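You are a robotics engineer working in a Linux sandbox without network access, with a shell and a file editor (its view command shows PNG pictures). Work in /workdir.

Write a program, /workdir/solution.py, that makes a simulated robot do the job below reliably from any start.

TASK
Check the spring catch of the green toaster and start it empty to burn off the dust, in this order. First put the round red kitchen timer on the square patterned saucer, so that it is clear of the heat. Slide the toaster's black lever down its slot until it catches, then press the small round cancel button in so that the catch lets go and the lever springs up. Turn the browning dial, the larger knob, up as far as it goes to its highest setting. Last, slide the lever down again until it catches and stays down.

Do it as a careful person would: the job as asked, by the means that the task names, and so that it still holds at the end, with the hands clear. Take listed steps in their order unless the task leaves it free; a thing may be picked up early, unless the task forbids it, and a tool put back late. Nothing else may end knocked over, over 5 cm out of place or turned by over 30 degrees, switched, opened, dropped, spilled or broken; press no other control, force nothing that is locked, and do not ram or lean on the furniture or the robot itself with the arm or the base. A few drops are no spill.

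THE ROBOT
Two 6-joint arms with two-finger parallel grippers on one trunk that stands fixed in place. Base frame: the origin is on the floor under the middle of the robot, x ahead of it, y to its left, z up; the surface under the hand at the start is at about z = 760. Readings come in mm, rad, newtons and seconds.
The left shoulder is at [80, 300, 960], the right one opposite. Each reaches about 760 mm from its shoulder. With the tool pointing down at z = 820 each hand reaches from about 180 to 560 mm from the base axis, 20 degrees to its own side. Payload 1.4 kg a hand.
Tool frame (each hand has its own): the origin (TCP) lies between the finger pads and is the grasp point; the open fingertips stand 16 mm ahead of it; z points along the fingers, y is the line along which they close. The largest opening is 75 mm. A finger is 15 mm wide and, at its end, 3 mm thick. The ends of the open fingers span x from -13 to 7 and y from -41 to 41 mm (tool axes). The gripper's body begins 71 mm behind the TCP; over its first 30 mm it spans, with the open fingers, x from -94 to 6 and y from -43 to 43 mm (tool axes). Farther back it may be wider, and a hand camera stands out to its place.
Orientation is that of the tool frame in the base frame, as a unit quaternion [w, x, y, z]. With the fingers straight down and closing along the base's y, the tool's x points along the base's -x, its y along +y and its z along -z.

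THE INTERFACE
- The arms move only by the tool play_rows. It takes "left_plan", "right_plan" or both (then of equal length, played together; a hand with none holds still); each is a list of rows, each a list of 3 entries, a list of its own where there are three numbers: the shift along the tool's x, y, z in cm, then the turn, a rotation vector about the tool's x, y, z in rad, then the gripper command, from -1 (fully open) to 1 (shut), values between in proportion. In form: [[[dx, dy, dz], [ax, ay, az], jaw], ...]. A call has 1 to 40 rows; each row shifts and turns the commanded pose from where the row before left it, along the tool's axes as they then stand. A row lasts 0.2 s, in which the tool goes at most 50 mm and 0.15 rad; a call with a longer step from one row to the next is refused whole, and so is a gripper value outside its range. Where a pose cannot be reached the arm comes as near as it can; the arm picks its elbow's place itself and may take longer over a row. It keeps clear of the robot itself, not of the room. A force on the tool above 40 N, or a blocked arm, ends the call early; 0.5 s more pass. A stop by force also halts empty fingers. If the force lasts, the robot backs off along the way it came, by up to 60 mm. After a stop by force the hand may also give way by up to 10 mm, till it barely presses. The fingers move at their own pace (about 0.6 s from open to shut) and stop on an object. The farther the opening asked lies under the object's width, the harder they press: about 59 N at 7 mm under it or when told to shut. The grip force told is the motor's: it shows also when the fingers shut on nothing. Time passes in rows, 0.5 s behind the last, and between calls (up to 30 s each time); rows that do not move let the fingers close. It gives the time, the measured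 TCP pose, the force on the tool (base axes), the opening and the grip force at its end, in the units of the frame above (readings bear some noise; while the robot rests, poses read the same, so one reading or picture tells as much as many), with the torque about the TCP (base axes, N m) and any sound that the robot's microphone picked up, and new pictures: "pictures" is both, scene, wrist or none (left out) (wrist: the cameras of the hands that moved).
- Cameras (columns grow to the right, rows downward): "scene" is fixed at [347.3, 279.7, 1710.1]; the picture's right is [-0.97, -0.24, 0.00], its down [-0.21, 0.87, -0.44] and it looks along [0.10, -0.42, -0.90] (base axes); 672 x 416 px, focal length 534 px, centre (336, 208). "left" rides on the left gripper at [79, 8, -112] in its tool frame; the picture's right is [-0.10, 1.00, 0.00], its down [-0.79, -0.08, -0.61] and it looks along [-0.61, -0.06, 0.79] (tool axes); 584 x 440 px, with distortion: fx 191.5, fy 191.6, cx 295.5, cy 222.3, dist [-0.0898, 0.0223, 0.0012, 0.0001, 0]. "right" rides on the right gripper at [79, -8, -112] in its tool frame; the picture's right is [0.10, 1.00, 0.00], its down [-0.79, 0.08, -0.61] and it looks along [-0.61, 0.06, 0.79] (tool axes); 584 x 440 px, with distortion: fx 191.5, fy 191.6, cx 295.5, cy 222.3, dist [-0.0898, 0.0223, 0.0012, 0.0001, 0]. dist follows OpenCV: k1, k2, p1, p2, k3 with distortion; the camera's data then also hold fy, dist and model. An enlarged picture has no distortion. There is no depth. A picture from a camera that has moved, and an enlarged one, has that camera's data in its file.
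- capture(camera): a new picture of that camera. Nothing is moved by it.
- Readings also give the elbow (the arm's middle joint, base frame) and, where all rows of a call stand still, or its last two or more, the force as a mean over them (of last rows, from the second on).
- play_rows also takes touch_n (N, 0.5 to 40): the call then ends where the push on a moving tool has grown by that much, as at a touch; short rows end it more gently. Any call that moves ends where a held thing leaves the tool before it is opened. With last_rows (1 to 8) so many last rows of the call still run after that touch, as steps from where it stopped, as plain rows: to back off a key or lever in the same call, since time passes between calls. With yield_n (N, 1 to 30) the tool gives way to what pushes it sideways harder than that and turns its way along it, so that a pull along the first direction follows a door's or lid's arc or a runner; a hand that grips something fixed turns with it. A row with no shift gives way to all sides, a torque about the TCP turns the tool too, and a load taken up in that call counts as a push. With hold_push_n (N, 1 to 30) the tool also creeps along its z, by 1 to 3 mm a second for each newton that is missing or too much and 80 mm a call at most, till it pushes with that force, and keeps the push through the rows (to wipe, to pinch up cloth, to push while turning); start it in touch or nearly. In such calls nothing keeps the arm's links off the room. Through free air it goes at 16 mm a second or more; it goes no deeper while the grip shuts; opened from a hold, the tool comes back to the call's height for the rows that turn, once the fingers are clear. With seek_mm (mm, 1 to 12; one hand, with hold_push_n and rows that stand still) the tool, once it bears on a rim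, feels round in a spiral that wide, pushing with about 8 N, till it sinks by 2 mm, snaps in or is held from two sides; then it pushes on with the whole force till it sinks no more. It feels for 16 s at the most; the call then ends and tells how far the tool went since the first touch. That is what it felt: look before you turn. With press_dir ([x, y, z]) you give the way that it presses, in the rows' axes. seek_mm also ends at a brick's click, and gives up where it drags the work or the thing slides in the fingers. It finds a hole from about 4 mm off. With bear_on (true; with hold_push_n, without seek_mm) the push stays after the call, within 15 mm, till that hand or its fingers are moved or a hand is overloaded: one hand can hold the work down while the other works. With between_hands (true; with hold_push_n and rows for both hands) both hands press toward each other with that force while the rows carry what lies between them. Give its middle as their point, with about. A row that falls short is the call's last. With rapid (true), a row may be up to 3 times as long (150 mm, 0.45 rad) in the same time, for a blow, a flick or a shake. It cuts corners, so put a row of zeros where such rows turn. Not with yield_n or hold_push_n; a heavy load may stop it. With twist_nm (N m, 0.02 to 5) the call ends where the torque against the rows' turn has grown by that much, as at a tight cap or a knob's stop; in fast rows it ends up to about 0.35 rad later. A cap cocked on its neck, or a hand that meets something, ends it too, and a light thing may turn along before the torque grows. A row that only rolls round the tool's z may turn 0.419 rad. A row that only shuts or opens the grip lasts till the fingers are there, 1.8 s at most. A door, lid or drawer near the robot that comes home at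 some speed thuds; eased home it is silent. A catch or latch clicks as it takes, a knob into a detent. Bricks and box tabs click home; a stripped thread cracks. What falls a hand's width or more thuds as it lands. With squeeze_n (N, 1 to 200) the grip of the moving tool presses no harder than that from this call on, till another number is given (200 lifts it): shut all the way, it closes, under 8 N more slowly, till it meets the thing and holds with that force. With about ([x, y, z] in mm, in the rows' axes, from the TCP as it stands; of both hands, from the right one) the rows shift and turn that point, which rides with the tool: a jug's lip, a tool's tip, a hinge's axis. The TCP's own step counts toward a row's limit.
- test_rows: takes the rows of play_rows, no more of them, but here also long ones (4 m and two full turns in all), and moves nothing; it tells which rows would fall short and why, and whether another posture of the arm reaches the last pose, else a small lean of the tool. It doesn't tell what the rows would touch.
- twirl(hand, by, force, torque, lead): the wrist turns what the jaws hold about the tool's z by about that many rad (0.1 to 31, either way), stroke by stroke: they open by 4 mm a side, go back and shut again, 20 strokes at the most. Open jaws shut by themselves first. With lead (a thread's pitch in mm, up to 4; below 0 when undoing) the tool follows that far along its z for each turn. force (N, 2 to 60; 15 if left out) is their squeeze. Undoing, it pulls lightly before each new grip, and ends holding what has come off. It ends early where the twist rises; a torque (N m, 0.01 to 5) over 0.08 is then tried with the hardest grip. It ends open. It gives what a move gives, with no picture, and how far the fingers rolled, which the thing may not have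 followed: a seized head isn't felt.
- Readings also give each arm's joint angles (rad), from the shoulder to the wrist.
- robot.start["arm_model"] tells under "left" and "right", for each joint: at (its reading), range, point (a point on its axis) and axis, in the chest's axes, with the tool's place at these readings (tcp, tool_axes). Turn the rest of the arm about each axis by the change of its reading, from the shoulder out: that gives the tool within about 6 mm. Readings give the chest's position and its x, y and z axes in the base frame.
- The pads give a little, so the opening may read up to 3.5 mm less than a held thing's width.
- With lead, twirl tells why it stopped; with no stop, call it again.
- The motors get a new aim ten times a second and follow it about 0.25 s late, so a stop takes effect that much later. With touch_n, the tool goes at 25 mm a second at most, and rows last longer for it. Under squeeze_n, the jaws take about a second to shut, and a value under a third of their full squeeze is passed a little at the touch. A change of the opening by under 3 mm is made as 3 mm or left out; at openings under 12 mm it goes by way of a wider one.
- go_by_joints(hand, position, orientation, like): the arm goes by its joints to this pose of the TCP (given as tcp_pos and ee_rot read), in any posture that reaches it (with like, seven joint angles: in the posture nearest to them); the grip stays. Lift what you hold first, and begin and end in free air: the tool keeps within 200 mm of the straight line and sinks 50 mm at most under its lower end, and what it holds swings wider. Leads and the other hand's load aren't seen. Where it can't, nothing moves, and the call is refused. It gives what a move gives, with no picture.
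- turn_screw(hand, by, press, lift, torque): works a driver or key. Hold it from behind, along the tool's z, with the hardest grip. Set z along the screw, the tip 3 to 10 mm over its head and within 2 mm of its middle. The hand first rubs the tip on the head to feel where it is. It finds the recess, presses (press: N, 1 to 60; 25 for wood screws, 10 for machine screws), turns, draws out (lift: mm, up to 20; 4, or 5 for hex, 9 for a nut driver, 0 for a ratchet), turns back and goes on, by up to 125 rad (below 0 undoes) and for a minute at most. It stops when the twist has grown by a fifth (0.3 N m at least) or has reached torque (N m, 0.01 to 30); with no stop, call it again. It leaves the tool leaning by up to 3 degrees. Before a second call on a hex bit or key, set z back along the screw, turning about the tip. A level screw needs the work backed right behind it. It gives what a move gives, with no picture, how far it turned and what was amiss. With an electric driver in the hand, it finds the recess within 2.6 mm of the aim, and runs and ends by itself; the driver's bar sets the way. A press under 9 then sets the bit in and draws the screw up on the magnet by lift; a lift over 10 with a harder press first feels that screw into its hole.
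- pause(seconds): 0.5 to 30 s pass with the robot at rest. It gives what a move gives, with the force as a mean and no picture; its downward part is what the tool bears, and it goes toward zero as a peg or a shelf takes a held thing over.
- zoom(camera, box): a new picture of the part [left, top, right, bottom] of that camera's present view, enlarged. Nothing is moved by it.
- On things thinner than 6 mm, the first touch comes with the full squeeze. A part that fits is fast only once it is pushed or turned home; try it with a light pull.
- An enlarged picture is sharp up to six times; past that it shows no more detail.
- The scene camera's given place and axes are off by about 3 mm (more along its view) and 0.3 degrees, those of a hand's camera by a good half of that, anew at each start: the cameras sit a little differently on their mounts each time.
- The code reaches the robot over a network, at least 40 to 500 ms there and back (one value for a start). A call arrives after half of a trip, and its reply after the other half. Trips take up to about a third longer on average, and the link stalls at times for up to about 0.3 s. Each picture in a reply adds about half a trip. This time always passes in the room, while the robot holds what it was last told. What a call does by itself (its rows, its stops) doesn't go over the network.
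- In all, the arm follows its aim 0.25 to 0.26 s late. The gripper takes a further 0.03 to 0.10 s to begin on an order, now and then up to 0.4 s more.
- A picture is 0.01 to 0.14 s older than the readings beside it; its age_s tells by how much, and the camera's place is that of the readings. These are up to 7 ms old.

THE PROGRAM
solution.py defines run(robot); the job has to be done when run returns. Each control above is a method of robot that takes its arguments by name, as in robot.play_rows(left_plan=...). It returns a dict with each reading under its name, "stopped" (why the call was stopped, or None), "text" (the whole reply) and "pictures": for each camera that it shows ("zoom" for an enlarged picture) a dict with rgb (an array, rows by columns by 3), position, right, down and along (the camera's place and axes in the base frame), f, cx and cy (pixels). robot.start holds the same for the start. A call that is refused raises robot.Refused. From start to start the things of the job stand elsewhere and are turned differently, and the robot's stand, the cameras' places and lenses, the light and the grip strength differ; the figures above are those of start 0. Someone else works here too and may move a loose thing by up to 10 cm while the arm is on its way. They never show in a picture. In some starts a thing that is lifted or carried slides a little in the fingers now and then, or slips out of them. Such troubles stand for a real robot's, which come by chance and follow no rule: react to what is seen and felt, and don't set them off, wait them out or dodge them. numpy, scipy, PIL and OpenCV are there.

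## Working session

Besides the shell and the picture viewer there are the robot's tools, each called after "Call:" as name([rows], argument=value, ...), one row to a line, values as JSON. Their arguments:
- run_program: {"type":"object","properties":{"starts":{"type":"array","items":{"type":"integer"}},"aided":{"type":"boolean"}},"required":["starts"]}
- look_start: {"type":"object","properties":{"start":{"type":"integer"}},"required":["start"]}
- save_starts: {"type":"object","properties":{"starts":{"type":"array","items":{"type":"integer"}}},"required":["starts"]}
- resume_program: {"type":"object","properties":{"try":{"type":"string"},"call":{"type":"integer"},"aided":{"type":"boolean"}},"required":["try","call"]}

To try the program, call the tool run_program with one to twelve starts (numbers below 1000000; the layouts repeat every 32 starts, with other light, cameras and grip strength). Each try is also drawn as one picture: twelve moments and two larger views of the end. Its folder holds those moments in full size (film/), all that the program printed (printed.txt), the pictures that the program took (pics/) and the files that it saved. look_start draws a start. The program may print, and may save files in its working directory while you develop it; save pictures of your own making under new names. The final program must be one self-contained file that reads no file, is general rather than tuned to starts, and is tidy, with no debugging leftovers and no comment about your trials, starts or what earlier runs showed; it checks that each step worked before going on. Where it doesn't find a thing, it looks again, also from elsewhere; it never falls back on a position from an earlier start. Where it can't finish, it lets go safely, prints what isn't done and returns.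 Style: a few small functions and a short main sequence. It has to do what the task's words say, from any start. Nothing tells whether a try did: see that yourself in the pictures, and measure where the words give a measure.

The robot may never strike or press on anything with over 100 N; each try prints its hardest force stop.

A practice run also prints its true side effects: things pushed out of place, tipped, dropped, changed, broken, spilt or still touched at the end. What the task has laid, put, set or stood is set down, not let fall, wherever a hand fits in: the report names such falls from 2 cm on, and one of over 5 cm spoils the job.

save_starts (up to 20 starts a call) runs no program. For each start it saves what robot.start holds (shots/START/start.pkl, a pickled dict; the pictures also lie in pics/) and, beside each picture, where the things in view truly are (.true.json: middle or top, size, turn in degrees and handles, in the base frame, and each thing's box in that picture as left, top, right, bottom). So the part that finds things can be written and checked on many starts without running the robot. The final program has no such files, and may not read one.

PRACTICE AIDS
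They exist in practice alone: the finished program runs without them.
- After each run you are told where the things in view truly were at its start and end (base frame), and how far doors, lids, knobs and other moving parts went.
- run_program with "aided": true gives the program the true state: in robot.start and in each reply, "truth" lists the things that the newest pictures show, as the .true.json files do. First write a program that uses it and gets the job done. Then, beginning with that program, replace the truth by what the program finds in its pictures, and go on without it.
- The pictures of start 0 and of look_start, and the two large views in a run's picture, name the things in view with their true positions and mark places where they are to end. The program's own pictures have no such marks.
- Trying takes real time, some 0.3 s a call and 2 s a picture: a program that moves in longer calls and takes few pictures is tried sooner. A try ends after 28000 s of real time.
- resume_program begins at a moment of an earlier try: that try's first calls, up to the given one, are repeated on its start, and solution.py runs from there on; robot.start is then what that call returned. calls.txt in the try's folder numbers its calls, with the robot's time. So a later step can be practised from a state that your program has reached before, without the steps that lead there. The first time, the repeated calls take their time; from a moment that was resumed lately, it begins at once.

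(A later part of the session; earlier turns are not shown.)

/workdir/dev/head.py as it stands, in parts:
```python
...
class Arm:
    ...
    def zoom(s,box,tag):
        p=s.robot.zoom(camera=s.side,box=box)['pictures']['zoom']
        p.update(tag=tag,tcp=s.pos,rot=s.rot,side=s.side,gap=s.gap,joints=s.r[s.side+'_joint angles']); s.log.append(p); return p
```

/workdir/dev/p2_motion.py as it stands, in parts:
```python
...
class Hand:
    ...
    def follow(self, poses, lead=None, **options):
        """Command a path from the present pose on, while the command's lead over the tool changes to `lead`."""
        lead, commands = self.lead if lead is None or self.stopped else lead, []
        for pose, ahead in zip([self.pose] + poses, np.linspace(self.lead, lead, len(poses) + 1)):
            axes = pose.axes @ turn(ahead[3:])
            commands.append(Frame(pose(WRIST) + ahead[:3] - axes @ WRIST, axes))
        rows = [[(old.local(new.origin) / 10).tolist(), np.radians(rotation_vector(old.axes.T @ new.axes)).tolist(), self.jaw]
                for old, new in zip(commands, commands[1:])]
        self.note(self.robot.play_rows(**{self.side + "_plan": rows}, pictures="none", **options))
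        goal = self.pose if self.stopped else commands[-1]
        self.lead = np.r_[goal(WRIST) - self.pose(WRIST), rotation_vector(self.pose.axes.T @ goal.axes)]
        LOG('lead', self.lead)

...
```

Call:
run_program(starts=[1022,1023,1024,1025,1026,1027,1028,1029,1030,1031])

```text
start 1022: the program ran to its end; ended at 233 s after 178 calls; force stops 1, the hardest at 41 N; side effects: none; picture: runs/036_start1022/film.png
truly, at the start (base frame, mm): kitchen timer middle [593.0, -80.0, 967.0], turned 91.0 degrees; square patterned saucer middle [604.0, 138.0, 768.0], turned 51.0 degrees; toaster lever middle [661.0, -80.0, 886.0], slid to -0.0 (shut 0.0, open 76.0); toaster cancel button middle [555.0, -50.0, 798.0], slid to -0.0 (shut 0.0, open 2.0); toaster browning dial middle [552.0, -110.0, 798.0], turned to 100.0 degrees (shut 0.0, open 250.0); red napkin middle [470.0, 350.0, 760.0], its own corners [[580.0, 240.0, 760.0], [580.0, 460.0, 760.0], [360.0, 460.0, 760.0], [360.0, 240.0, 760.0]], 100% lying open; green napkin middle [471.0, -551.0, 762.0], its own corners [[524.0, -605.0, 760.0], [525.0, -604.0, 761.0], [524.0, -603.0, 761.0], [521.0, -605.0, 762.0]], 26% lying open; dial middle [592.0, -81.0, 997.0], turned to 0.0 degrees (shut 0.0, open 355.0); toaster middle [692.0, -80.0, 855.0], turned -90.0 degrees; water jug middle [708.0, -523.0, 840.0], turned -70.0 degrees; pot of thyme middle [770.0, 340.0, 896.0], turned 77.0 degrees; table fork middle [481.0, -700.0, 761.0], turned 0.0 degrees
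truly, at the end (base frame, mm): kitchen timer middle [608.0, 140.0, 781.0], turned 106.0 degrees; square patterned saucer middle [604.0, 138.0, 768.0], turned 51.0 degrees; toaster lever middle [661.0, -80.0, 811.0], slid to 75.4 (shut 0.0, open 76.0); toaster cancel button middle [555.0, -49.0, 798.0], slid to -0.0 (shut 0.0, open 2.0); toaster browning dial middle [551.0, -109.0, 798.0], turned to 250.0 degrees (shut 0.0, open 250.0); red napkin middle [470.0, 350.0, 760.0], its own corners [[580.0, 240.0, 760.0], [580.0, 460.0, 760.0], [360.0, 460.0, 760.0], [360.0, 240.0, 760.0]], 100% lying open; dial middle [608.0, 140.0, 812.0], turned to 0.0 degrees (shut 0.0, open 355.0); green napkin middle [471.0, -551.0, 762.0], its own corners [[524.0, -605.0, 760.0], [525.0, -604.0, 761.0], [524.0, -603.0, 761.0], [521.0, -605.0, 762.0]], 26% lying open; pot of thyme middle [770.0, 340.0, 896.0], turned 77.0 degrees; toaster middle [692.0, -80.0, 855.0], turned -90.0 degrees; water jug middle [708.0, -523.0, 840.0], turned -70.0 degrees; table fork middle [481.0, -700.0, 761.0], turned 0.0 degrees
truly, parts that move: toaster lever slides from 0 (shut) to 76 (open) mm: -0 at the start, -0 to 75.5 on the way, 75.4 at the end; toaster cancel button slides from 0 (shut) to 2 (open) mm: -0 at the start, -0 to 0.1 on the way, -0 at the end; toaster browning dial turns from 0 (shut) to 250 (open) degrees: 100 at the start, 100 to 250 on the way, 250 at the end; dial turns from 0 (shut) to 355 (open) degrees: 0 at the start, 0 to 0 on the way, 0 at the end

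start 1023: the program ran to its end; ended at 253 s after 172 calls; force stops 0; side effects: none; picture: runs/036_start1023/film.png
truly, at the start (base frame, mm): kitchen timer middle [593.0, -130.0, 967.0], turned 91.0 degrees; square patterned saucer middle [593.0, 116.0, 768.0], turned -179.0 degrees; toaster lever middle [661.0, -130.0, 886.0], slid to -0.0 (shut 0.0, open 76.0); toaster cancel button middle [555.0, -100.0, 798.0], slid to -0.0 (shut 0.0, open 2.0); toaster browning dial middle [552.0, -160.0, 798.0], turned to 100.0 degrees (shut 0.0, open 250.0); red napkin middle [470.0, 300.0, 760.0], its own corners [[580.0, 190.0, 760.0], [580.0, 410.0, 760.0], [360.0, 410.0, 760.0], [360.0, 190.0, 760.0]], 100% lying open; dial middle [592.0, -131.0, 997.0], turned to 0.0 degrees (shut 0.0, open 355.0); green napkin middle [471.0, -601.0, 762.0], its own corners [[524.0, -655.0, 760.0], [525.0, -654.0, 761.0], [524.0, -653.0, 761.0], [521.0, -655.0, 762.0]], 26% lying open; toaster middle [692.0, -130.0, 855.0], turned -90.0 degrees; pot of thyme middle [770.0, 290.0, 896.0], turned 77.0 degrees; water jug middle [708.0, -573.0, 840.0], turned -70.0 degrees
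truly, at the end (base frame, mm): kitchen timer middle [595.0, 114.0, 781.0], turned 114.0 degrees; square patterned saucer middle [593.0, 116.0, 768.0], turned -179.0 degrees; toaster lever middle [661.0, -129.0, 811.0], slid to 75.4 (shut 0.0, open 76.0); toaster cancel button middle [555.0, -99.0, 798.0], slid to -0.0 (shut 0.0, open 2.0); toaster browning dial middle [551.0, -159.0, 798.0], turned to 250.0 degrees (shut 0.0, open 250.0); red napkin middle [470.0, 300.0, 760.0], its own corners [[580.0, 190.0, 760.0], [580.0, 410.0, 760.0], [360.0, 410.0, 760.0], [360.0, 190.0, 760.0]], 100% lying open; dial middle [595.0, 114.0, 812.0], turned to 0.1 degrees (shut 0.0, open 355.0); green napkin middle [471.0, -601.0, 762.0], its own corners [[524.0, -655.0, 760.0], [525.0, -654.0, 761.0], [524.0, -653.0, 761.0], [521.0, -655.0, 762.0]], 26% lying open; toaster middle [692.0, -130.0, 855.0], turned -90.0 degrees; pot of thyme middle [770.0, 290.0, 896.0], turned 77.0 degrees; water jug middle [708.0, -573.0, 840.0], turned -70.0 degrees
truly, parts that move: toaster lever slides from 0 (shut) to 76 (open) mm: -0 at the start, -0 to 76 on the way, 75.4 at the end; toaster cancel button slides from 0 (shut) to 2 (open) mm: -0 at the start, -0 to 1 on the way, -0 at the end; toaster browning dial turns from 0 (shut) to 250 (open) degrees: 100 at the start, 100 to 250 on the way, 250 at the end; dial turns from 0 (shut) to 355 (open) degrees: 0 at the start, 0 to 0.1 on the way, 0.1 at the end

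start 1024: the program ran to its end; ended at 182 s after 173 calls; force stops 0; side effects: none; picture: runs/036_start1024/film.png
truly, at the start (base frame, mm): kitchen timer middle [593.0, -130.0, 967.0], turned 91.0 degrees; square patterned saucer middle [533.0, 71.0, 768.0], turned -129.0 degrees; toaster lever middle [661.0, -130.0, 886.0], slid to -0.0 (shut 0.0, open 76.0); toaster cancel button middle [555.0, -100.0, 798.0], slid to -0.0 (shut 0.0, open 2.0); toaster browning dial middle [552.0, -160.0, 798.0], turned to 100.0 degrees (shut 0.0, open 250.0); red napkin middle [470.0, 300.0, 760.0], its own corners [[580.0, 190.0, 760.0], [580.0, 410.0, 760.0], [360.0, 410.0, 760.0], [360.0, 190.0, 760.0]], 100% lying open; dial middle [592.0, -131.0, 997.0], turned to 0.0 degrees (shut 0.0, open 355.0); green napkin middle [471.0, -601.0, 762.0], its own corners [[524.0, -655.0, 760.0], [525.0, -654.0, 761.0], [524.0, -653.0, 761.0], [521.0, -655.0, 762.0]], 26% lying open; toaster middle [692.0, -130.0, 855.0], turned -90.0 degrees; pot of thyme middle [770.0, 290.0, 896.0], turned 77.0 degrees; water jug middle [708.0, -573.0, 840.0], turned -70.0 degrees
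truly, at the end (base frame, mm): kitchen timer middle [538.0, 68.0, 781.0], turned 106.0 degrees; square patterned saucer middle [533.0, 71.0, 768.0], turned -129.0 degrees; toaster lever middle [661.0, -130.0, 811.0], slid to 75.4 (shut 0.0, open 76.0); toaster cancel button middle [555.0, -100.0, 798.0], slid to -0.0 (shut 0.0, open 2.0); toaster browning dial middle [551.0, -160.0, 798.0], turned to 250.0 degrees (shut 0.0, open 250.0); red napkin middle [470.0, 300.0, 760.0], its own corners [[580.0, 190.0, 760.0], [580.0, 410.0, 760.0], [360.0, 410.0, 760.0], [360.0, 190.0, 760.0]], 100% lying open; dial middle [538.0, 68.0, 812.0], turned to 0.1 degrees (shut 0.0, open 355.0); green napkin middle [471.0, -601.0, 762.0], its own corners [[524.0, -655.0, 760.0], [525.0, -654.0, 761.0], [524.0, -653.0, 761.0], [521.0, -655.0, 762.0]], 26% lying open; toaster middle [692.0, -130.0, 855.0], turned -90.0 degrees; pot of thyme middle [770.0, 290.0, 896.0], turned 77.0 degrees; water jug middle [708.0, -573.0, 840.0], turned -70.0 degrees
truly, parts that move: toaster lever slides from 0 (shut) to 76 (open) mm: -0 at the start, -0 to 76 on the way, 75.4 at the end; toaster cancel button slides from 0 (shut) to 2 (open) mm: -0 at the start, -0 to 1.1 on the way, -0 at the end; toaster browning dial turns from 0 (shut) to 250 (open) degrees: 100 at the start, 99.9 to 250 on the way, 250 at the end; dial turns from 0 (shut) to 355 (open) degrees: 0 at the start, 0 to 0.1 on the way, 0.1 at the end

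start 1025: the program ran to its end; ended at 176 s after 156 calls; force stops 1, the hardest at 40 N; side effects: none; picture: runs/036_start1025/film.png
truly, at the start (base frame, mm): kitchen timer middle [643.0, -130.0, 967.0], turned 91.0 degrees; square patterned saucer middle [649.0, 94.0, 768.0], turned -33.0 degrees; toaster lever middle [711.0, -130.0, 886.0], slid to -0.0 (shut 0.0, open 76.0); toaster cancel button middle [605.0, -100.0, 798.0], slid to -0.0 (shut 0.0, open 2.0); toaster browning dial middle [602.0, -160.0, 798.0], turned to 100.0 degrees (shut 0.0, open 250.0); red napkin middle [520.0, 300.0, 760.0], its own corners [[630.0, 190.0, 760.0], [630.0, 410.0, 760.0], [410.0, 410.0, 760.0], [410.0, 190.0, 760.0]], 100% lying open; dial middle [642.0, -131.0, 997.0], turned to 0.0 degrees (shut 0.0, open 355.0); green napkin middle [521.0, -601.0, 762.0], its own corners [[574.0, -655.0, 760.0], [575.0, -654.0, 761.0], [574.0, -653.0, 761.0], [571.0, -655.0, 762.0]], 26% lying open; toaster middle [742.0, -130.0, 855.0], turned -90.0 degrees; pot of thyme middle [820.0, 290.0, 896.0], turned 77.0 degrees; water jug middle [758.0, -573.0, 840.0], turned -70.0 degrees
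truly, at the end (base frame, mm): kitchen timer middle [657.0, 93.0, 781.0], turned 107.0 degrees; square patterned saucer middle [649.0, 94.0, 768.0], turned -33.0 degrees; toaster lever middle [711.0, -129.0, 811.0], slid to 75.4 (shut 0.0, open 76.0); toaster cancel button middle [605.0, -99.0, 798.0], slid to -0.0 (shut 0.0, open 2.0); toaster browning dial middle [601.0, -159.0, 798.0], turned to 250.0 degrees (shut 0.0, open 250.0); red napkin middle [520.0, 300.0, 760.0], its own corners [[630.0, 190.0, 760.0], [630.0, 410.0, 760.0], [410.0, 410.0, 760.0], [410.0, 190.0, 760.0]], 100% lying open; dial middle [657.0, 93.0, 812.0], turned to 0.1 degrees (shut 0.0, open 355.0); green napkin middle [521.0, -601.0, 762.0], its own corners [[574.0, -655.0, 760.0], [575.0, -654.0, 761.0], [574.0, -653.0, 761.0], [571.0, -655.0, 762.0]], 26% lying open; toaster middle [742.0, -130.0, 855.0], turned -90.0 degrees; pot of thyme middle [820.0, 290.0, 896.0], turned 77.0 degrees
truly, parts that move: toaster lever slides from 0 (shut) to 76 (open) mm: -0 at the start, -0 to 76 on the way, 75.4 at the end; toaster cancel button slides from 0 (shut) to 2 (open) mm: -0 at the start, -0 to 0.7 on the way, -0 at the end; toaster browning dial turns from 0 (shut) to 250 (open) degrees: 100 at the start, 100 to 250 on the way, 250 at the end; dial turns from 0 (shut) to 355 (open) degrees: 0 at the start, 0 to 0.1 on the way, 0.1 at the end

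start 1026: the program ran to its end; ended at 190 s after 181 calls; force stops 0; side effects: none; picture: runs/036_start1026/film.png
truly, at the start (base frame, mm): kitchen timer middle [593.0, -130.0, 967.0], turned 91.0 degrees; square patterned saucer middle [666.0, 104.0, 768.0], turned -2.0 degrees; toaster lever middle [661.0, -130.0, 886.0], slid to -0.0 (shut 0.0, open 76.0); toaster cancel button middle [555.0, -100.0, 798.0], slid to -0.0 (shut 0.0, open 2.0); toaster browning dial middle [552.0, -160.0, 798.0], turned to 100.0 degrees (shut 0.0, open 250.0); red napkin middle [470.0, 300.0, 760.0], its own corners [[580.0, 190.0, 760.0], [580.0, 410.0, 760.0], [360.0, 410.0, 760.0], [360.0, 190.0, 760.0]], 100% lying open; dial middle [592.0, -131.0, 997.0], turned to 0.0 degrees (shut 0.0, open 355.0); green napkin middle [471.0, -601.0, 762.0], its own corners [[524.0, -655.0, 760.0], [525.0, -654.0, 761.0], [524.0, -653.0, 761.0], [521.0, -655.0, 762.0]], 26% lying open; toaster middle [692.0, -130.0, 855.0], turned -90.0 degrees; pot of thyme middle [770.0, 290.0, 896.0], turned 77.0 degrees; water jug middle [708.0, -573.0, 840.0], turned -70.0 degrees
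truly, at the end (base frame, mm): kitchen timer middle [668.0, 109.0, 781.0], turned 111.0 degrees; square patterned saucer middle [666.0, 104.0, 768.0], turned -2.0 degrees; toaster lever middle [661.0, -130.0, 811.0], slid to 75.4 (shut 0.0, open 76.0); toaster cancel button middle [555.0, -99.0, 798.0], slid to -0.0 (shut 0.0, open 2.0); toaster browning dial middle [551.0, -159.0, 798.0], turned to 250.0 degrees (shut 0.0, open 250.0); red napkin middle [470.0, 300.0, 760.0], its own corners [[580.0, 190.0, 760.0], [580.0, 410.0, 760.0], [360.0, 410.0, 760.0], [360.0, 190.0, 760.0]], 100% lying open; green napkin middle [471.0, -601.0, 762.0], its own corners [[524.0, -655.0, 760.0], [525.0, -654.0, 761.0], [524.0, -653.0, 761.0], [521.0, -655.0, 762.0]], 26% lying open; dial middle [668.0, 109.0, 812.0], turned to 0.0 degrees (shut 0.0, open 355.0); toaster middle [692.0, -130.0, 855.0], turned -90.0 degrees; pot of thyme middle [770.0, 290.0, 896.0], turned 77.0 degrees; water jug middle [708.0, -573.0, 840.0], turned -70.0 degrees
truly, parts that move: toaster lever slides from 0 (shut) to 76 (open) mm: -0 at the start, -0 to 76 on the way, 75.4 at the end; toaster cancel button slides from 0 (shut) to 2 (open) mm: -0 at the start, -0 to 0.5 on the way, -0 at the end; toaster browning dial turns from 0 (shut) to 250 (open) degrees: 100 at the start, 100 to 250 on the way, 250 at the end; dial turns from 0 (shut) to 355 (open) degrees: 0 at the start, 0 to 0 on the way, 0 at the end

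start 1027: the program ran to its end; ended at 201 s after 190 calls; force stops 0; side effects: none; picture: runs/036_start1027/film.png
truly, at the start (base frame, mm): kitchen timer middle [593.0, -80.0, 967.0], turned 91.0 degrees; square patterned saucer middle [620.0, 141.0, 768.0], turned -8.0 degrees; toaster lever middle [661.0, -80.0, 886.0], slid to -0.0 (shut 0.0, open 76.0); toaster cancel button middle [555.0, -50.0, 798.0], slid to -0.0 (shut 0.0, open 2.0); toaster browning dial middle [552.0, -110.0, 798.0], turned to 100.0 degrees (shut 0.0, open 250.0); red napkin middle [470.0, 350.0, 760.0], its own corners [[580.0, 240.0, 760.0], [580.0, 460.0, 760.0], [360.0, 460.0, 760.0], [360.0, 240.0, 760.0]], 100% lying open; green napkin middle [471.0, -551.0, 762.0], its own corners [[524.0, -605.0, 760.0], [525.0, -604.0, 761.0], [524.0, -603.0, 761.0], [521.0, -605.0, 762.0]], 26% lying open; dial middle [592.0, -81.0, 997.0], turned to 0.0 degrees (shut 0.0, open 355.0); toaster middle [692.0, -80.0, 855.0], turned -90.0 degrees; water jug middle [708.0, -523.0, 840.0], turned -70.0 degrees; pot of thyme middle [770.0, 340.0, 896.0], turned 77.0 degrees; table fork middle [481.0, -700.0, 761.0], turned 0.0 degrees
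truly, at the end (base frame, mm): kitchen timer middle [624.0, 135.0, 781.0], turned 111.0 degrees; square patterned saucer middle [620.0, 141.0, 768.0], turned -8.0 degrees; toaster lever middle [661.0, -80.0, 811.0], slid to 75.4 (shut 0.0, open 76.0); toaster cancel button middle [555.0, -49.0, 798.0], slid to -0.0 (shut 0.0, open 2.0); toaster browning dial middle [551.0, -109.0, 798.0], turned to 250.0 degrees (shut 0.0, open 250.0); red napkin middle [470.0, 350.0, 760.0], its own corners [[580.0, 240.0, 760.0], [580.0, 460.0, 760.0], [360.0, 460.0, 760.0], [360.0, 240.0, 760.0]], 100% lying open; green napkin middle [471.0, -551.0, 762.0], its own corners [[524.0, -605.0, 760.0], [525.0, -604.0, 761.0], [524.0, -603.0, 761.0], [521.0, -605.0, 762.0]], 26% lying open; dial middle [624.0, 135.0, 812.0], turned to 0.0 degrees (shut 0.0, open 355.0); toaster middle [692.0, -80.0, 855.0], turned -90.0 degrees; pot of thyme middle [770.0, 340.0, 896.0], turned 77.0 degrees; water jug middle [708.0, -523.0, 840.0], turned -70.0 degrees; table fork middle [481.0, -700.0, 761.0], turned 0.0 degrees
truly, parts that move: toaster lever slides from 0 (shut) to 76 (open) mm: -0 at the start, -0 to 76 on the way, 75.4 at the end; toaster cancel button slides from 0 (shut) to 2 (open) mm: -0 at the start, -0 to 0.5 on the way, -0 at the end; toaster browning dial turns from 0 (shut) to 250 (open) degrees: 100 at the start, 100 to 250 on the way, 250 at the end; dial turns from 0 (shut) to 355 (open) degrees: 0 at the start, 0 to 0 on the way, 0 at the end

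start 1028: the program ran to its end; ended at 202 s after 188 calls; force stops 1, the hardest at 40 N; side effects: none; picture: runs/036_start1028/film.png
truly, at the start (base frame, mm): kitchen timer middle [593.0, -130.0, 967.0], turned 91.0 degrees; square patterned saucer middle [503.0, 48.0, 768.0], turned 174.0 degrees; toaster lever middle [661.0, -130.0, 886.0], slid to -0.0 (shut 0.0, open 76.0); toaster cancel button middle [555.0, -100.0, 798.0], slid to -0.0 (shut 0.0, open 2.0); toaster browning dial middle [552.0, -160.0, 798.0], turned to 100.0 degrees (shut 0.0, open 250.0); red napkin middle [470.0, 300.0, 760.0], its own corners [[580.0, 190.0, 760.0], [580.0, 410.0, 760.0], [360.0, 410.0, 760.0], [360.0, 190.0, 760.0]], 100% lying open; dial middle [592.0, -131.0, 997.0], turned to 0.0 degrees (shut 0.0, open 355.0); green napkin middle [471.0, -601.0, 762.0], its own corners [[524.0, -655.0, 760.0], [525.0, -654.0, 761.0], [524.0, -653.0, 761.0], [521.0, -655.0, 762.0]], 26% lying open; toaster middle [692.0, -130.0, 855.0], turned -90.0 degrees; pot of thyme middle [770.0, 290.0, 896.0], turned 77.0 degrees; water jug middle [708.0, -573.0, 840.0], turned -70.0 degrees
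truly, at the end (base frame, mm): kitchen timer middle [500.0, 46.0, 781.0], turned 100.0 degrees; square patterned saucer middle [503.0, 48.0, 768.0], turned 175.0 degrees; toaster lever middle [661.0, -129.0, 811.0], slid to 75.4 (shut 0.0, open 76.0); toaster cancel button middle [555.0, -99.0, 798.0], slid to -0.0 (shut 0.0, open 2.0); toaster browning dial middle [551.0, -159.0, 798.0], turned to 250.0 degrees (shut 0.0, open 250.0); red napkin middle [470.0, 300.0, 760.0], its own corners [[580.0, 190.0, 760.0], [580.0, 410.0, 760.0], [360.0, 410.0, 760.0], [360.0, 190.0, 760.0]], 100% lying open; dial middle [500.0, 46.0, 812.0], turned to 0.0 degrees (shut 0.0, open 355.0); green napkin middle [471.0, -601.0, 762.0], its own corners [[524.0, -655.0, 760.0], [525.0, -654.0, 761.0], [524.0, -653.0, 761.0], [521.0, -655.0, 762.0]], 26% lying open; toaster middle [692.0, -130.0, 855.0], turned -90.0 degrees; pot of thyme middle [770.0, 290.0, 896.0], turned 77.0 degrees; water jug middle [708.0, -573.0, 840.0], turned -70.0 degrees
truly, parts that move: toaster lever slides from 0 (shut) to 76 (open) mm: -0 at the start, -0 to 75.9 on the way, 75.4 at the end; toaster cancel button slides from 0 (shut) to 2 (open) mm: -0 at the start, -0 to 1.9 on the way, -0 at the end; toaster browning dial turns from 0 (shut) to 250 (open) degrees: 100 at the start, 99.9 to 250 on the way, 250 at the end; dial turns from 0 (shut) to 355 (open) degrees: 0 at the start, 0 to 0 on the way, 0 at the end

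start 1029: the program ran to its end; ended at 200 s after 183 calls; force stops 0; side effects: none; picture: runs/036_start1029/film.png
truly, at the start (base frame, mm): kitchen timer middle [593.0, -130.0, 967.0], turned 91.0 degrees; square patterned saucer middle [494.0, 62.0, 768.0], turned 19.0 degrees; toaster lever middle [661.0, -130.0, 886.0], slid to -0.0 (shut 0.0, open 76.0); toaster cancel button middle [555.0, -100.0, 798.0], slid to -0.0 (shut 0.0, open 2.0); toaster browning dial middle [552.0, -160.0, 798.0], turned to 100.0 degrees (shut 0.0, open 250.0); red napkin middle [470.0, 300.0, 760.0], its own corners [[580.0, 190.0, 760.0], [580.0, 410.0, 760.0], [360.0, 410.0, 760.0], [360.0, 190.0, 760.0]], 100% lying open; dial middle [592.0, -131.0, 997.0], turned to 0.0 degrees (shut 0.0, open 355.0); green napkin middle [471.0, -601.0, 762.0], its own corners [[524.0, -655.0, 760.0], [525.0, -654.0, 761.0], [524.0, -653.0, 761.0], [521.0, -655.0, 762.0]], 26% lying open; toaster middle [692.0, -130.0, 855.0], turned -90.0 degrees; pot of thyme middle [770.0, 290.0, 896.0], turned 77.0 degrees; water jug middle [708.0, -573.0, 840.0], turned -70.0 degrees
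truly, at the end (base frame, mm): kitchen timer middle [496.0, 63.0, 781.0], turned 100.0 degrees; square patterned saucer middle [494.0, 62.0, 768.0], turned 19.0 degrees; toaster lever middle [661.0, -129.0, 811.0], slid to 75.4 (shut 0.0, open 76.0); toaster cancel button middle [555.0, -99.0, 798.0], slid to -0.0 (shut 0.0, open 2.0); toaster browning dial middle [551.0, -159.0, 798.0], turned to 250.0 degrees (shut 0.0, open 250.0); red napkin middle [470.0, 300.0, 760.0], its own corners [[580.0, 190.0, 760.0], [580.0, 410.0, 760.0], [360.0, 410.0, 760.0], [360.0, 190.0, 760.0]], 100% lying open; dial middle [496.0, 63.0, 812.0], turned to 0.0 degrees (shut 0.0, open 355.0); green napkin middle [471.0, -601.0, 762.0], its own corners [[524.0, -655.0, 760.0], [525.0, -654.0, 761.0], [524.0, -653.0, 761.0], [521.0, -655.0, 762.0]], 26% lying open; toaster middle [692.0, -130.0, 855.0], turned -90.0 degrees; pot of thyme middle [770.0, 290.0, 896.0], turned 77.0 degrees; water jug middle [708.0, -573.0, 840.0], turned -70.0 degrees
truly, parts that move: toaster lever slides from 0 (shut) to 76 (open) mm: -0 at the start, -0 to 76 on the way, 75.4 at the end; toaster cancel button slides from 0 (shut) to 2 (open) mm: -0 at the start, -0 to 1.6 on the way, -0 at the end; toaster browning dial turns from 0 (shut) to 250 (open) degrees: 100 at the start, 100 to 250 on the way, 250 at the end; dial turns from 0 (shut) to 355 (open) degrees: 0 at the start, 0 to 0 on the way, 0 at the end

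start 1030: the program ran to its end; ended at 201 s after 187 calls; force stops 0; side effects: none; picture: runs/036_start1030/film.png
truly, at the start (base frame, mm): kitchen timer middle [643.0, -130.0, 967.0], turned 91.0 degrees; square patterned saucer middle [596.0, 68.0, 768.0], turned -126.0 degrees; toaster lever middle [711.0, -130.0, 886.0], slid to -0.0 (shut 0.0, open 76.0); toaster cancel button middle [605.0, -100.0, 798.0], slid to -0.0 (shut 0.0, open 2.0); toaster browning dial middle [602.0, -160.0, 798.0], turned to 100.0 degrees (shut 0.0, open 250.0); red napkin middle [520.0, 300.0, 760.0], its own corners [[630.0, 190.0, 760.0], [630.0, 410.0, 760.0], [410.0, 410.0, 760.0], [410.0, 190.0, 760.0]], 100% lying open; dial middle [642.0, -131.0, 997.0], turned to 0.0 degrees (shut 0.0, open 355.0); green napkin middle [521.0, -601.0, 762.0], its own corners [[574.0, -655.0, 760.0], [575.0, -654.0, 761.0], [574.0, -653.0, 761.0], [571.0, -655.0, 762.0]], 26% lying open; toaster middle [742.0, -130.0, 855.0], turned -90.0 degrees; pot of thyme middle [820.0, 290.0, 896.0], turned 77.0 degrees; water jug middle [758.0, -573.0, 840.0], turned -70.0 degrees
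truly, at the end (base frame, mm): kitchen timer middle [604.0, 70.0, 781.0], turned 104.0 degrees; square patterned saucer middle [596.0, 68.0, 768.0], turned -126.0 degrees; toaster lever middle [711.0, -130.0, 811.0], slid to 75.4 (shut 0.0, open 76.0); toaster cancel button middle [605.0, -101.0, 798.0], slid to -0.0 (shut 0.0, open 2.0); toaster browning dial middle [601.0, -161.0, 798.0], turned to 250.0 degrees (shut 0.0, open 250.0); red napkin middle [520.0, 300.0, 760.0], its own corners [[630.0, 190.0, 760.0], [630.0, 410.0, 760.0], [410.0, 410.0, 760.0], [410.0, 190.0, 760.0]], 100% lying open; dial middle [604.0, 70.0, 812.0], turned to 0.1 degrees (shut 0.0, open 355.0); green napkin middle [521.0, -601.0, 762.0], its own corners [[574.0, -655.0, 760.0], [575.0, -654.0, 761.0], [574.0, -653.0, 761.0], [571.0, -655.0, 762.0]], 26% lying open; toaster middle [742.0, -130.0, 855.0], turned -90.0 degrees; pot of thyme middle [820.0, 290.0, 896.0], turned 77.0 degrees
truly, parts that move: toaster lever slides from 0 (shut) to 76 (open) mm: -0 at the start, -0 to 75.5 on the way, 75.4 at the end; toaster cancel button slides from 0 (shut) to 2 (open) mm: -0 at the start, -0 to 1.1 on the way, -0 at the end; toaster browning dial turns from 0 (shut) to 250 (open) degrees: 100 at the start, 100 to 250 on the way, 250 at the end; dial turns from 0 (shut) to 355 (open) degrees: 0 at the start, 0 to 0.1 on the way, 0.1 at the end

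start 1031: the program ran to its end; ended at 286 s after 211 calls; force stops 1, the hardest at 45 N; side effects: none; picture: runs/036_start1031/film.png
truly, at the start (base frame, mm): kitchen timer middle [643.0, -130.0, 967.0], turned 91.0 degrees; square patterned saucer middle [702.0, 54.0, 768.0], turned 98.0 degrees; toaster lever middle [711.0, -130.0, 886.0], slid to -0.0 (shut 0.0, open 76.0); toaster cancel button middle [605.0, -100.0, 798.0], slid to -0.0 (shut 0.0, open 2.0); toaster browning dial middle [602.0, -160.0, 798.0], turned to 100.0 degrees (shut 0.0, open 250.0); red napkin middle [520.0, 300.0, 760.0], its own corners [[630.0, 190.0, 760.0], [630.0, 410.0, 760.0], [410.0, 410.0, 760.0], [410.0, 190.0, 760.0]], 100% lying open; dial middle [642.0, -131.0, 997.0], turned to 0.0 degrees (shut 0.0, open 355.0); green napkin middle [521.0, -601.0, 762.0], its own corners [[574.0, -655.0, 760.0], [575.0, -654.0, 761.0], [574.0, -653.0, 761.0], [571.0, -655.0, 762.0]], 26% lying open; toaster middle [742.0, -130.0, 855.0], turned -90.0 degrees; pot of thyme middle [820.0, 290.0, 896.0], turned 77.0 degrees; water jug middle [758.0, -573.0, 840.0], turned -70.0 degrees
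truly, at the end (base frame, mm): kitchen timer middle [700.0, 55.0, 781.0], turned 111.0 degrees; square patterned saucer middle [702.0, 54.0, 768.0], turned 98.0 degrees; toaster lever middle [722.0, -125.0, 811.0], slid to 75.4 (shut 0.0, open 76.0); toaster cancel button middle [618.0, -91.0, 798.0], slid to -0.0 (shut 0.0, open 2.0); toaster browning dial middle [612.0, -151.0, 798.0], turned to 250.0 degrees (shut 0.0, open 250.0); red napkin middle [520.0, 300.0, 760.0], its own corners [[630.0, 190.0, 760.0], [630.0, 410.0, 760.0], [410.0, 410.0, 760.0], [410.0, 190.0, 760.0]], 100% lying open; green napkin middle [521.0, -601.0, 762.0], its own corners [[574.0, -655.0, 760.0], [575.0, -654.0, 761.0], [574.0, -653.0, 761.0], [571.0, -655.0, 762.0]], 26% lying open; dial middle [700.0, 55.0, 812.0], turned to 0.2 degrees (shut 0.0, open 355.0); toaster middle [753.0, -127.0, 855.0], turned -92.0 degrees; pot of thyme middle [820.0, 290.0, 896.0], turned 77.0 degrees; water jug middle [758.0, -573.0, 840.0], turned -70.0 degrees
truly, parts that move: toaster lever slides from 0 (shut) to 76 (open) mm: -0 at the start, -0 to 76 on the way, 75.4 at the end; toaster cancel button slides from 0 (shut) to 2 (open) mm: -0 at the start, -0 to 1.4 on the way, -0 at the end; toaster browning dial turns from 0 (shut) to 250 (open) degrees: 100 at the start, 100 to 250 on the way, 250 at the end; dial turns from 0 (shut) to 355 (open) degrees: 0 at the start, 0 to 0.2 on the way, 0.2 at the end
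```

```bash
cd /workdir && cat runs/036_start1022/calls.txt | tr '\n' ';' | sed 's/play_rows/p/g' ; echo; ls runs/036_start1022/pics | grep png | tr '\n' ' '; cat runs/036_start1022/printed.txt; echo; cat dev/build.sh dev/lg.sh; ls dev
python3 - <<'E'
from PIL import Image, ImageDraw
import glob,os
fs=sorted(glob.glob('runs/036_start1022/pics/*_zoom.png'))[6:]
W=330
ims=[]
for f in fs:
    im=Image.open(f).convert('RGB'); im=im.resize((W,int(W*im.height/im.width)))
    ImageDraw.Draw(im).text((4,4),os.path.basename(f),fill=(255,255,0))
    ims.append(im)
H=max(i.height for i in ims)
n=4
sheet=Image.new('RGB',(W*n,H*((len(ims)+n-1)//n)))
for k,i in enumerate(ims): sheet.paste(i,((k%n)*W,(k//n)*H))
sheet.save('dev/sheet_1022.png'); print(sheet.size)
E
```

```text
1 0.2 s zoom;2 0.7 s zoom;3 1.1 s capture;4 1.6 s capture;5 6.0 s p;6 6.3 s zoom;7 8.1 s p;8 9.1 s p;9 10.1 s p;10 11.1 s p;11 12.2 s p;12 12.4 s zoom;13 14.1 s p;14 15.3 s p;15 16.3 s p;16 17.3 s p;17 18.4 s p;18 19.7 s p;19 21.1 s p;20 22.1 s p;21 23.2 s p;22 24.4 s p;23 26.3 s p;24 28.4 s p;25 29.8 s p;26 32.8 s p;27 34.8 s p;28 35.1 s zoom;29 37.4 s p;30 37.7 s zoom;31 39.7 s p;32 40.8 s p;33 41.8 s p;34 44.4 s p;35 45.6 s p;36 46.6 s p;37 48.4 s p;38 49.6 s p;39 52.6 s p;40 52.9 s capture;41 53.4 s capture;42 54.1 s capture;43 57.6 s p;44 57.9 s zoom;45 60.3 s p;46 60.6 s zoom;47 62.1 s p;48 63.1 s p;49 63.4 s zoom;50 65.3 s p;51 66.3 s p;52 67.7 s p;53 68.9 s p;54 70.1 s p;55 71.3 s p;56 72.5 s p;57 73.8 s p;58 75.0 s p;59 76.2 s p;60 77.4 s p;61 78.6 s p;62 79.8 s p;63 81.0 s p;64 82.0 s p;65 83.1 s p;66 84.1 s p;67 85.1 s p;68 86.3 s p;69 87.5 s p;70 89.5 s p;71 90.7 s p;72 91.9 s p;73 93.4 s p;74 93.7 s zoom;75 95.7 s p;76 96.7 s p;77 97.0 s zoom;78 98.5 s p;79 99.5 s p;80 100.8 s p;81 102.0 s p;82 103.0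 s p;83 104.0 s p;84 105.0 s p;85 107.9 s p;86 109.7 s p;87 110.0 s zoom;88 111.9 s p;89 112.2 s zoom;90 113.9 s p;91 114.9 s p;92 115.2 s zoom;93 116.8 s p;94 117.8 s p;95 120.1 s p;96 122.9 s p;97 124.1 s p;98 125.3 s p;99 126.3 s p;100 128.5 s p;101 129.5 s p;102 129.8 s zoom;103 131.7 s p;104 132.9 s p;105 133.9 s p;106 136.1 s p;107 138.9 s p;108 140.1 s p;109 141.4 s p;110 142.4 s p;111 144.6 s p;112 145.6 s p;113 145.9 s zoom;114 147.8 s p;115 149.2 s p;116 150.2 s p;117 152.4 s p;118 155.2 s p;119 156.4 s p;120 157.6 s p;121 159.8 s p;122 160.8 s p;123 161.1 s zoom;124 162.8 s p;125 164.2 s p;126 166.4 s p;127 169.2 s p;128 170.4 s p;129 171.6 s p;130 172.7 s p;131 174.9 s p;132 175.9 s p;133 176.2 s zoom;134 177.9 s p;135 179.3 s p;136 181.7 s p;137 184.5 s p;138 185.7 s p;139 186.9 s p;140 188.1 s p;141 189.5 s p;142 190.6 s p;143 190.8 s zoom;144 192.3 s p;145 193.9 s p;146 194.2 s zoom;147 195.7 s p;148 196.7 s p;149 196.9 s zoom;150 198.8 s p;151 200.1 s p;152 201.3 s p;153 202.5 s p;154 203.7 s p;155 204.9 s p;156 206.1 s p;157 207.3 s p;158 208.5 s p;159 209.7 s p;160 210.9 s p;161 212.1 s p;162 213.3 s p;163 214.3 s p;164 215.3 s p;165 216.4 s p;166 217.4 s p;167 218.7 s p;168 220.7 s p;169 221.9 s p;170 223.1 s p;171 224.5 s p;172 224.8 s zoom;173 226.1 s p;174 227.9 s p;175 230.7 s p;176 231.9 s p;177 232.2 s capture;178 232.7 s capture;
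000_left.png 000_right.png 000_scene.png 001_zoom.png 002_zoom.png 003_scene.png 004_scene.png 006_zoom.png 013_zoom.png 033_zoom.png 035_zoom.png 048_scene.png 049_scene.png 050_scene.png 052_zoom.png 055_zoom.png 058_zoom.png 088_zoom.png 092_zoom.png 104_zoom.png 106_zoom.png 110_zoom.png 122_zoom.png 135_zoom.png 147_zoom.png 158_zoom.png 169_zoom.png 173_zoom.png 176_zoom.png 201_zoom.png 207_scene.png 208_scene.png 
#!/bin/bash
cd /workdir
if [ "$1" = final ]; then cat dev/p1_vision.py dev/p2_motion.py | grep -v 'LOG(' > solution.py
else cat dev/p1_vision.py dev/p2_motion.py dev/proxy.py $2 > solution.py; fi
python3 -m py_compile solution.py && rm -rf __pycache__; wc -l solution.py
#!/bin/bash
# usage: lg.sh run from to
sed "s/'//g; s/gap //; s/np.float64//g; s/stops so far: [0-9]*//; s/  */ /g; s/\[ /[/g" /workdir/runs/$1/log.txt | awk '/^ /{printf " |%s",$0; next}{printf "\n%s",$0}' | awk -v a=${2:-0} -v b=${3:-9999} '$1+0>=a && $1+0<=b' | cut -c1-${4:-230}
a.png
an.py
an2.py
build.sh
core0.py
e1.py
e2.py
e3.py
e4.py
e5.py
e6.py
e7.py
e8.py
e9.py
ed.py
exp.py
final_032.py
handlefit.py
head.py
lg.sh
m0.png
m1.png
m2.png
m3.png
mont.py
overlay.py
p1_vision.py
p1_vision_v014.py
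p2_motion.py
p2_motion_v014.py
panelan.py
panelset.py
paneltest.py
pic.py
proxy.py
s1.py
s2.py
s3.py
s4.py
s5.py
s6.py
s7.py
s8.py
show.py
t1.py
t2.py
t3.py
t4.py
t5.py
t6.py
t7.py
tab.py
util.py
vis.py
(1320, 1000)
```

View /workdir/dev/sheet_1022.png

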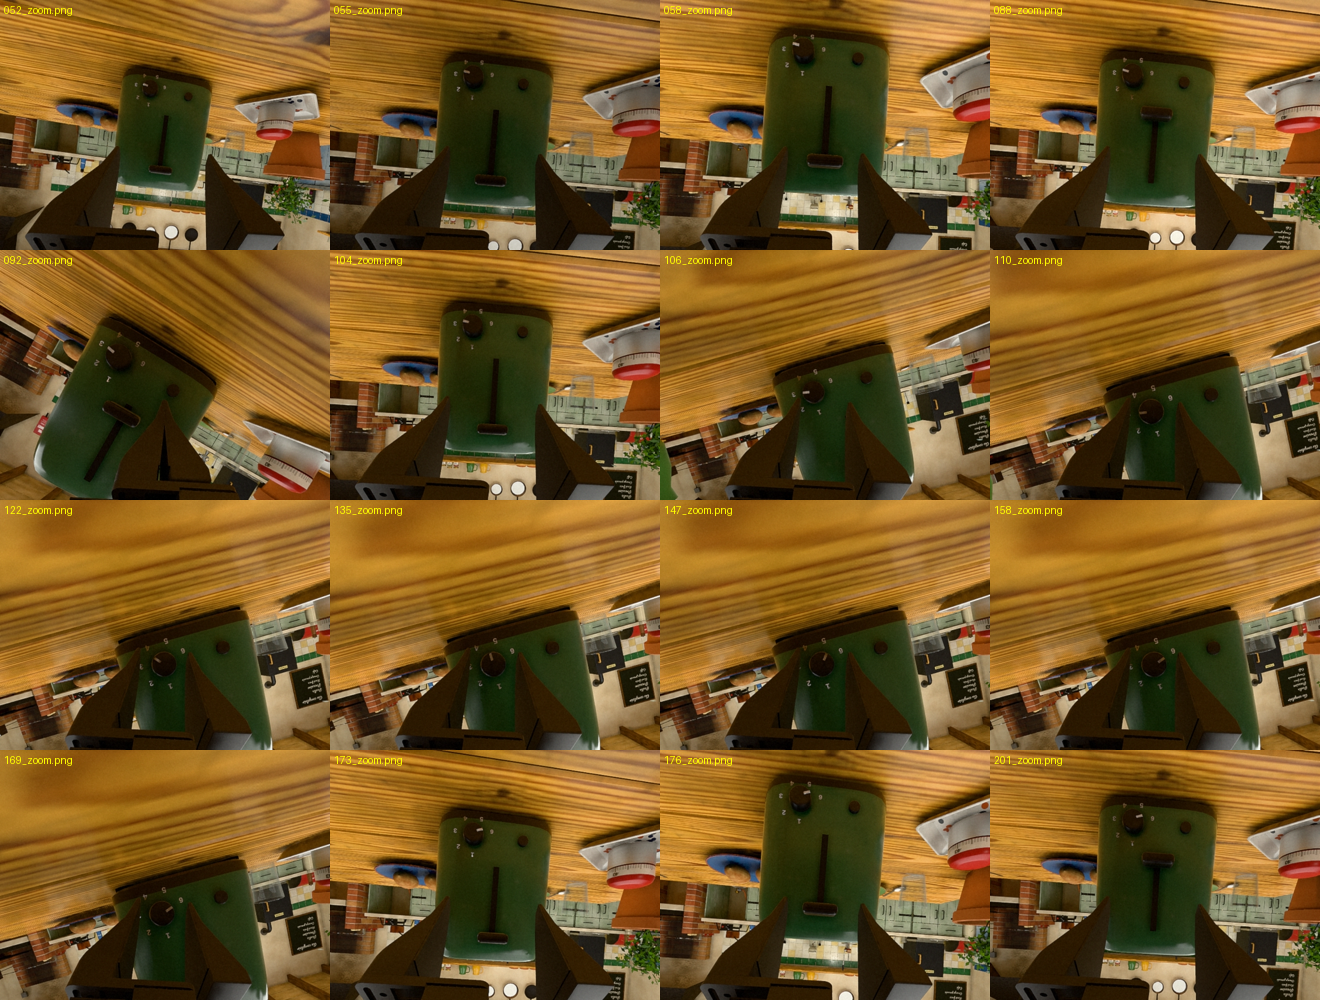

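```bash
cd /workdir && cat > solution.py <<'E'
def run(robot):
    print(robot.start.get("text"))
    r = robot.zoom(camera="right", box=[165, 50, 425, 300])
    print([t for t in r.get("truth", []) if "toaster" in str(t)])
E
```

```text
(no output)
```

Call:
resume_program(try="036_start1022", call=83, aided=true)

```text
start 1022: the program ran to its end; ended at 105 s after 1 calls; force stops 0; side effects: none; picture: runs/037_start1022/film.png
truly, at the start (base frame, mm): kitchen timer middle [593.0, -80.0, 967.0], turned 91.0 degrees; square patterned saucer middle [604.0, 138.0, 768.0], turned 51.0 degrees; toaster lever middle [661.0, -80.0, 886.0], slid to -0.0 (shut 0.0, open 76.0); toaster cancel button middle [555.0, -50.0, 798.0], slid to -0.0 (shut 0.0, open 2.0); toaster browning dial middle [552.0, -110.0, 798.0], turned to 100.0 degrees (shut 0.0, open 250.0); red napkin middle [470.0, 350.0, 760.0], its own corners [[580.0, 240.0, 760.0], [580.0, 460.0, 760.0], [360.0, 460.0, 760.0], [360.0, 240.0, 760.0]], 100% lying open; green napkin middle [471.0, -551.0, 762.0], its own corners [[524.0, -605.0, 760.0], [525.0, -604.0, 761.0], [524.0, -603.0, 761.0], [521.0, -605.0, 762.0]], 26% lying open; dial middle [592.0, -81.0, 997.0], turned to 0.0 degrees (shut 0.0, open 355.0); toaster middle [692.0, -80.0, 855.0], turned -90.0 degrees; water jug middle [708.0, -523.0, 840.0], turned -70.0 degrees; pot of thyme middle [770.0, 340.0, 896.0], turned 77.0 degrees; table fork middle [481.0, -700.0, 761.0], turned 0.0 degrees
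truly, at the end (base frame, mm): kitchen timer middle [608.0, 140.0, 781.0], turned 106.0 degrees; square patterned saucer middle [604.0, 138.0, 768.0], turned 51.0 degrees; toaster lever middle [661.0, -80.0, 811.0], slid to 75.4 (shut 0.0, open 76.0); toaster cancel button middle [555.0, -50.0, 798.0], slid to -0.0 (shut 0.0, open 2.0); toaster browning dial middle [551.0, -110.0, 798.0], turned to 100.0 degrees (shut 0.0, open 250.0); red napkin middle [470.0, 350.0, 760.0], its own corners [[580.0, 240.0, 760.0], [580.0, 460.0, 760.0], [360.0, 460.0, 760.0], [360.0, 240.0, 760.0]], 100% lying open; toaster middle [692.0, -80.0, 855.0], turned -90.0 degrees; dial middle [608.0, 140.0, 812.0], turned to 0.0 degrees (shut 0.0, open 355.0); pot of thyme middle [770.0, 340.0, 896.0], turned 77.0 degrees; tumbler middle [840.0, 180.0, 806.0], turned -38.0 degrees; bread roll middle [890.0, -235.0, 788.0]; earthenware plate middle [890.0, -280.0, 770.0], turned 149.0 degrees; bread roll middle [890.0, -320.0, 788.0]
truly, parts that move: toaster lever slides from 0 (shut) to 76 (open) mm: -0 at the start, -0 to 75.5 on the way, 75.4 at the end; toaster cancel button slides from 0 (shut) to 2 (open) mm: -0 at the start, -0 to -0 on the way, -0 at the end; toaster browning dial turns from 0 (shut) to 250 (open) degrees: 100 at the start, 100 to 100 on the way, 100 at the end; dial turns from 0 (shut) to 355 (open) degrees: 0 at the start, 0 to 0 on the way, 0 at the end
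clock: 104.0
left_tcp_pos: [402.2, 307.3, 884.5]
left_ee_rot: [0.009, 0.003, 1.0, -0.001]
left_contact_force: [-2.1, 0.7, 0.6]
left_ft_torque: [0.02, -0.03, 0.01]
left_finger_gap: 74.9
left_grasp_force: 0.1
left_joint angles: [-0.019, 0.471, 0.0, 1.62, 1.033, 1.567, -0.024]
left_elbow: [200.0, 303.1, 1194.9]
right_tcp_pos: [533.3, -40.8, 809.3]
right_ee_rot: [0.473, -0.07, 0.862, -0.169]
right_contact_force: [-2.9, -3.7, 1.4]
right_ft_torque: [0.04, 0.02, -0.05]
right_finger_gap: 0.0
right_grasp_force: 36.8
right_joint angles: [0.712, 0.86, 0.0, 1.602, -0.098, 2.372, 0.208]
right_elbow: [227.1, -156.0, 1132.0]
right joints allow a turn about the tool's z of: [1.745, -2.269]
chest position: [-0.0, 0.0, 959.9]
chest axes: [[1.0, 0.0, 0.0], [0.0, 1.0, 0.0], [0.0, 0.0, 1.0]]
[{'name': 'toaster lever', 'centre': [661.0, -80.0, 811.0], 'handles': [[542.0, -80.0, 848.0]], 'moves': 'slides', 'axis': [0.0, 0.0, -1.0], 'now': 75.4, 'shut_open': [0.0, 76.0]}, {'name': 'toaster cancel button', 'centre': [555.0, -50.0, 798.0], 'handles': [[553.0, -50.0, 798.0]], 'moves': 'slides', 'axis': [1.0, 0.0, 0.0], 'now': -0.0, 'shut_open': [0.0, 2.0]}, {'name': 'toaster browning dial', 'centre': [551.0, -110.0, 798.0], 'handles': [[551.0, -110.0, 798.0]], 'moves': 'turns', 'axis': [1.0, 0.0, 0.0], 'pivot': [557.0, -110.0, 798.0], 'now': 100.0, 'shut_open': [0.0, 250.0]}, {'name': 'toaster', 'centre': [692.0, -80.0, 855.0], 'size': [170.0, 270.0, 190.0], 'yaw': -90.0, 'tilt': 0, 'foot_top_z': [760.0, 950.0]}]
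```

Call:
resume_program(try="036_start1022", call=84, aided=true)

```text
start 1022: the program ran to its end; ended at 106 s after 1 calls; force stops 0; side effects: toaster cancel is still touched; picture: runs/038_start1022/film.png
truly, at the start (base frame, mm): kitchen timer middle [593.0, -80.0, 967.0], turned 91.0 degrees; square patterned saucer middle [604.0, 138.0, 768.0], turned 51.0 degrees; toaster lever middle [661.0, -80.0, 886.0], slid to -0.0 (shut 0.0, open 76.0); toaster cancel button middle [555.0, -50.0, 798.0], slid to -0.0 (shut 0.0, open 2.0); toaster browning dial middle [552.0, -110.0, 798.0], turned to 100.0 degrees (shut 0.0, open 250.0); red napkin middle [470.0, 350.0, 760.0], its own corners [[580.0, 240.0, 760.0], [580.0, 460.0, 760.0], [360.0, 460.0, 760.0], [360.0, 240.0, 760.0]], 100% lying open; green napkin middle [471.0, -551.0, 762.0], its own corners [[524.0, -605.0, 760.0], [525.0, -604.0, 761.0], [524.0, -603.0, 761.0], [521.0, -605.0, 762.0]], 26% lying open; dial middle [592.0, -81.0, 997.0], turned to 0.0 degrees (shut 0.0, open 355.0); toaster middle [692.0, -80.0, 855.0], turned -90.0 degrees; water jug middle [708.0, -523.0, 840.0], turned -70.0 degrees; pot of thyme middle [770.0, 340.0, 896.0], turned 77.0 degrees; table fork middle [481.0, -700.0, 761.0], turned 0.0 degrees
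truly, at the end (base frame, mm): kitchen timer middle [608.0, 140.0, 781.0], turned 106.0 degrees; square patterned saucer middle [604.0, 138.0, 768.0], turned 51.0 degrees; toaster lever middle [661.0, -80.0, 886.0], slid to -0.0 (shut 0.0, open 76.0); toaster cancel button middle [555.0, -50.0, 798.0], slid to 0.1 (shut 0.0, open 2.0); toaster browning dial middle [551.0, -110.0, 798.0], turned to 100.0 degrees (shut 0.0, open 250.0); red napkin middle [470.0, 350.0, 760.0], its own corners [[580.0, 240.0, 760.0], [580.0, 460.0, 760.0], [360.0, 460.0, 760.0], [360.0, 240.0, 760.0]], 100% lying open; toaster middle [692.0, -80.0, 855.0], turned -90.0 degrees; dial middle [608.0, 140.0, 812.0], turned to 0.0 degrees (shut 0.0, open 355.0); pot of thyme middle [770.0, 340.0, 896.0], turned 77.0 degrees; tumbler middle [840.0, 180.0, 806.0], turned -38.0 degrees; bread roll middle [890.0, -235.0, 788.0]; earthenware plate middle [890.0, -280.0, 770.0], turned 149.0 degrees; bread roll middle [890.0, -320.0, 788.0]
truly, parts that move: toaster lever slides from 0 (shut) to 76 (open) mm: -0 at the start, -0 to 75.4 on the way, -0 at the end; toaster cancel button slides from 0 (shut) to 2 (open) mm: -0 at the start, -0 to 0.1 on the way, 0.1 at the end; toaster browning dial turns from 0 (shut) to 250 (open) degrees: 100 at the start, 100 to 100 on the way, 100 at the end; dial turns from 0 (shut) to 355 (open) degrees: 0 at the start, 0 to 0 on the way, 0 at the end
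clock: 105.0
left_tcp_pos: [402.2, 307.3, 884.5]
left_ee_rot: [0.009, 0.003, 1.0, -0.001]
left_contact_force: [-2.1, 0.7, 0.6]
left_ft_torque: [0.02, -0.03, 0.01]
left_finger_gap: 74.9
left_grasp_force: 0.1
left_joint angles: [-0.019, 0.471, 0.0, 1.62, 1.033, 1.567, -0.024]
left_elbow: [200.0, 303.1, 1194.9]
right_tcp_pos: [534.5, -41.1, 807.6]
right_ee_rot: [0.466, -0.073, 0.865, -0.173]
right_contact_force: [-3.9, -4.0, 1.3]
right_ft_torque: [0.06, -0.02, -0.06]
right_finger_gap: 0.0
right_grasp_force: 36.8
right_joint angles: [0.709, 0.871, 0.0, 1.58, -0.068, 2.37, 0.206]
right_elbow: [228.1, -155.0, 1130.0]
right joints allow a turn about the tool's z of: [1.92, -2.269]
chest position: [-0.0, 0.0, 959.9]
chest axes: [[1.0, 0.0, 0.0], [0.0, 1.0, 0.0], [0.0, 0.0, 1.0]]
heard: pop
[{'name': 'toaster lever', 'centre': [661.0, -80.0, 886.0], 'handles': [[542.0, -80.0, 923.0]], 'moves': 'slides', 'axis': [0.0, 0.0, -1.0], 'now': -0.0, 'shut_open': [0.0, 76.0]}, {'name': 'toaster cancel button', 'centre': [555.0, -50.0, 798.0], 'handles': [[554.0, -50.0, 798.0]], 'moves': 'slides', 'axis': [1.0, 0.0, 0.0], 'now': 0.1, 'shut_open': [0.0, 2.0]}, {'name': 'toaster browning dial', 'centre': [551.0, -110.0, 798.0], 'handles': [[551.0, -110.0, 798.0]], 'moves': 'turns', 'axis': [1.0, 0.0, 0.0], 'pivot': [557.0, -110.0, 798.0], 'now': 100.0, 'shut_open': [0.0, 250.0]}, {'name': 'toaster', 'centre': [692.0, -80.0, 855.0], 'size': [170.0, 270.0, 190.0], 'yaw': -90.0, 'tilt': 0, 'foot_top_z': [760.0, 950.0]}]
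```

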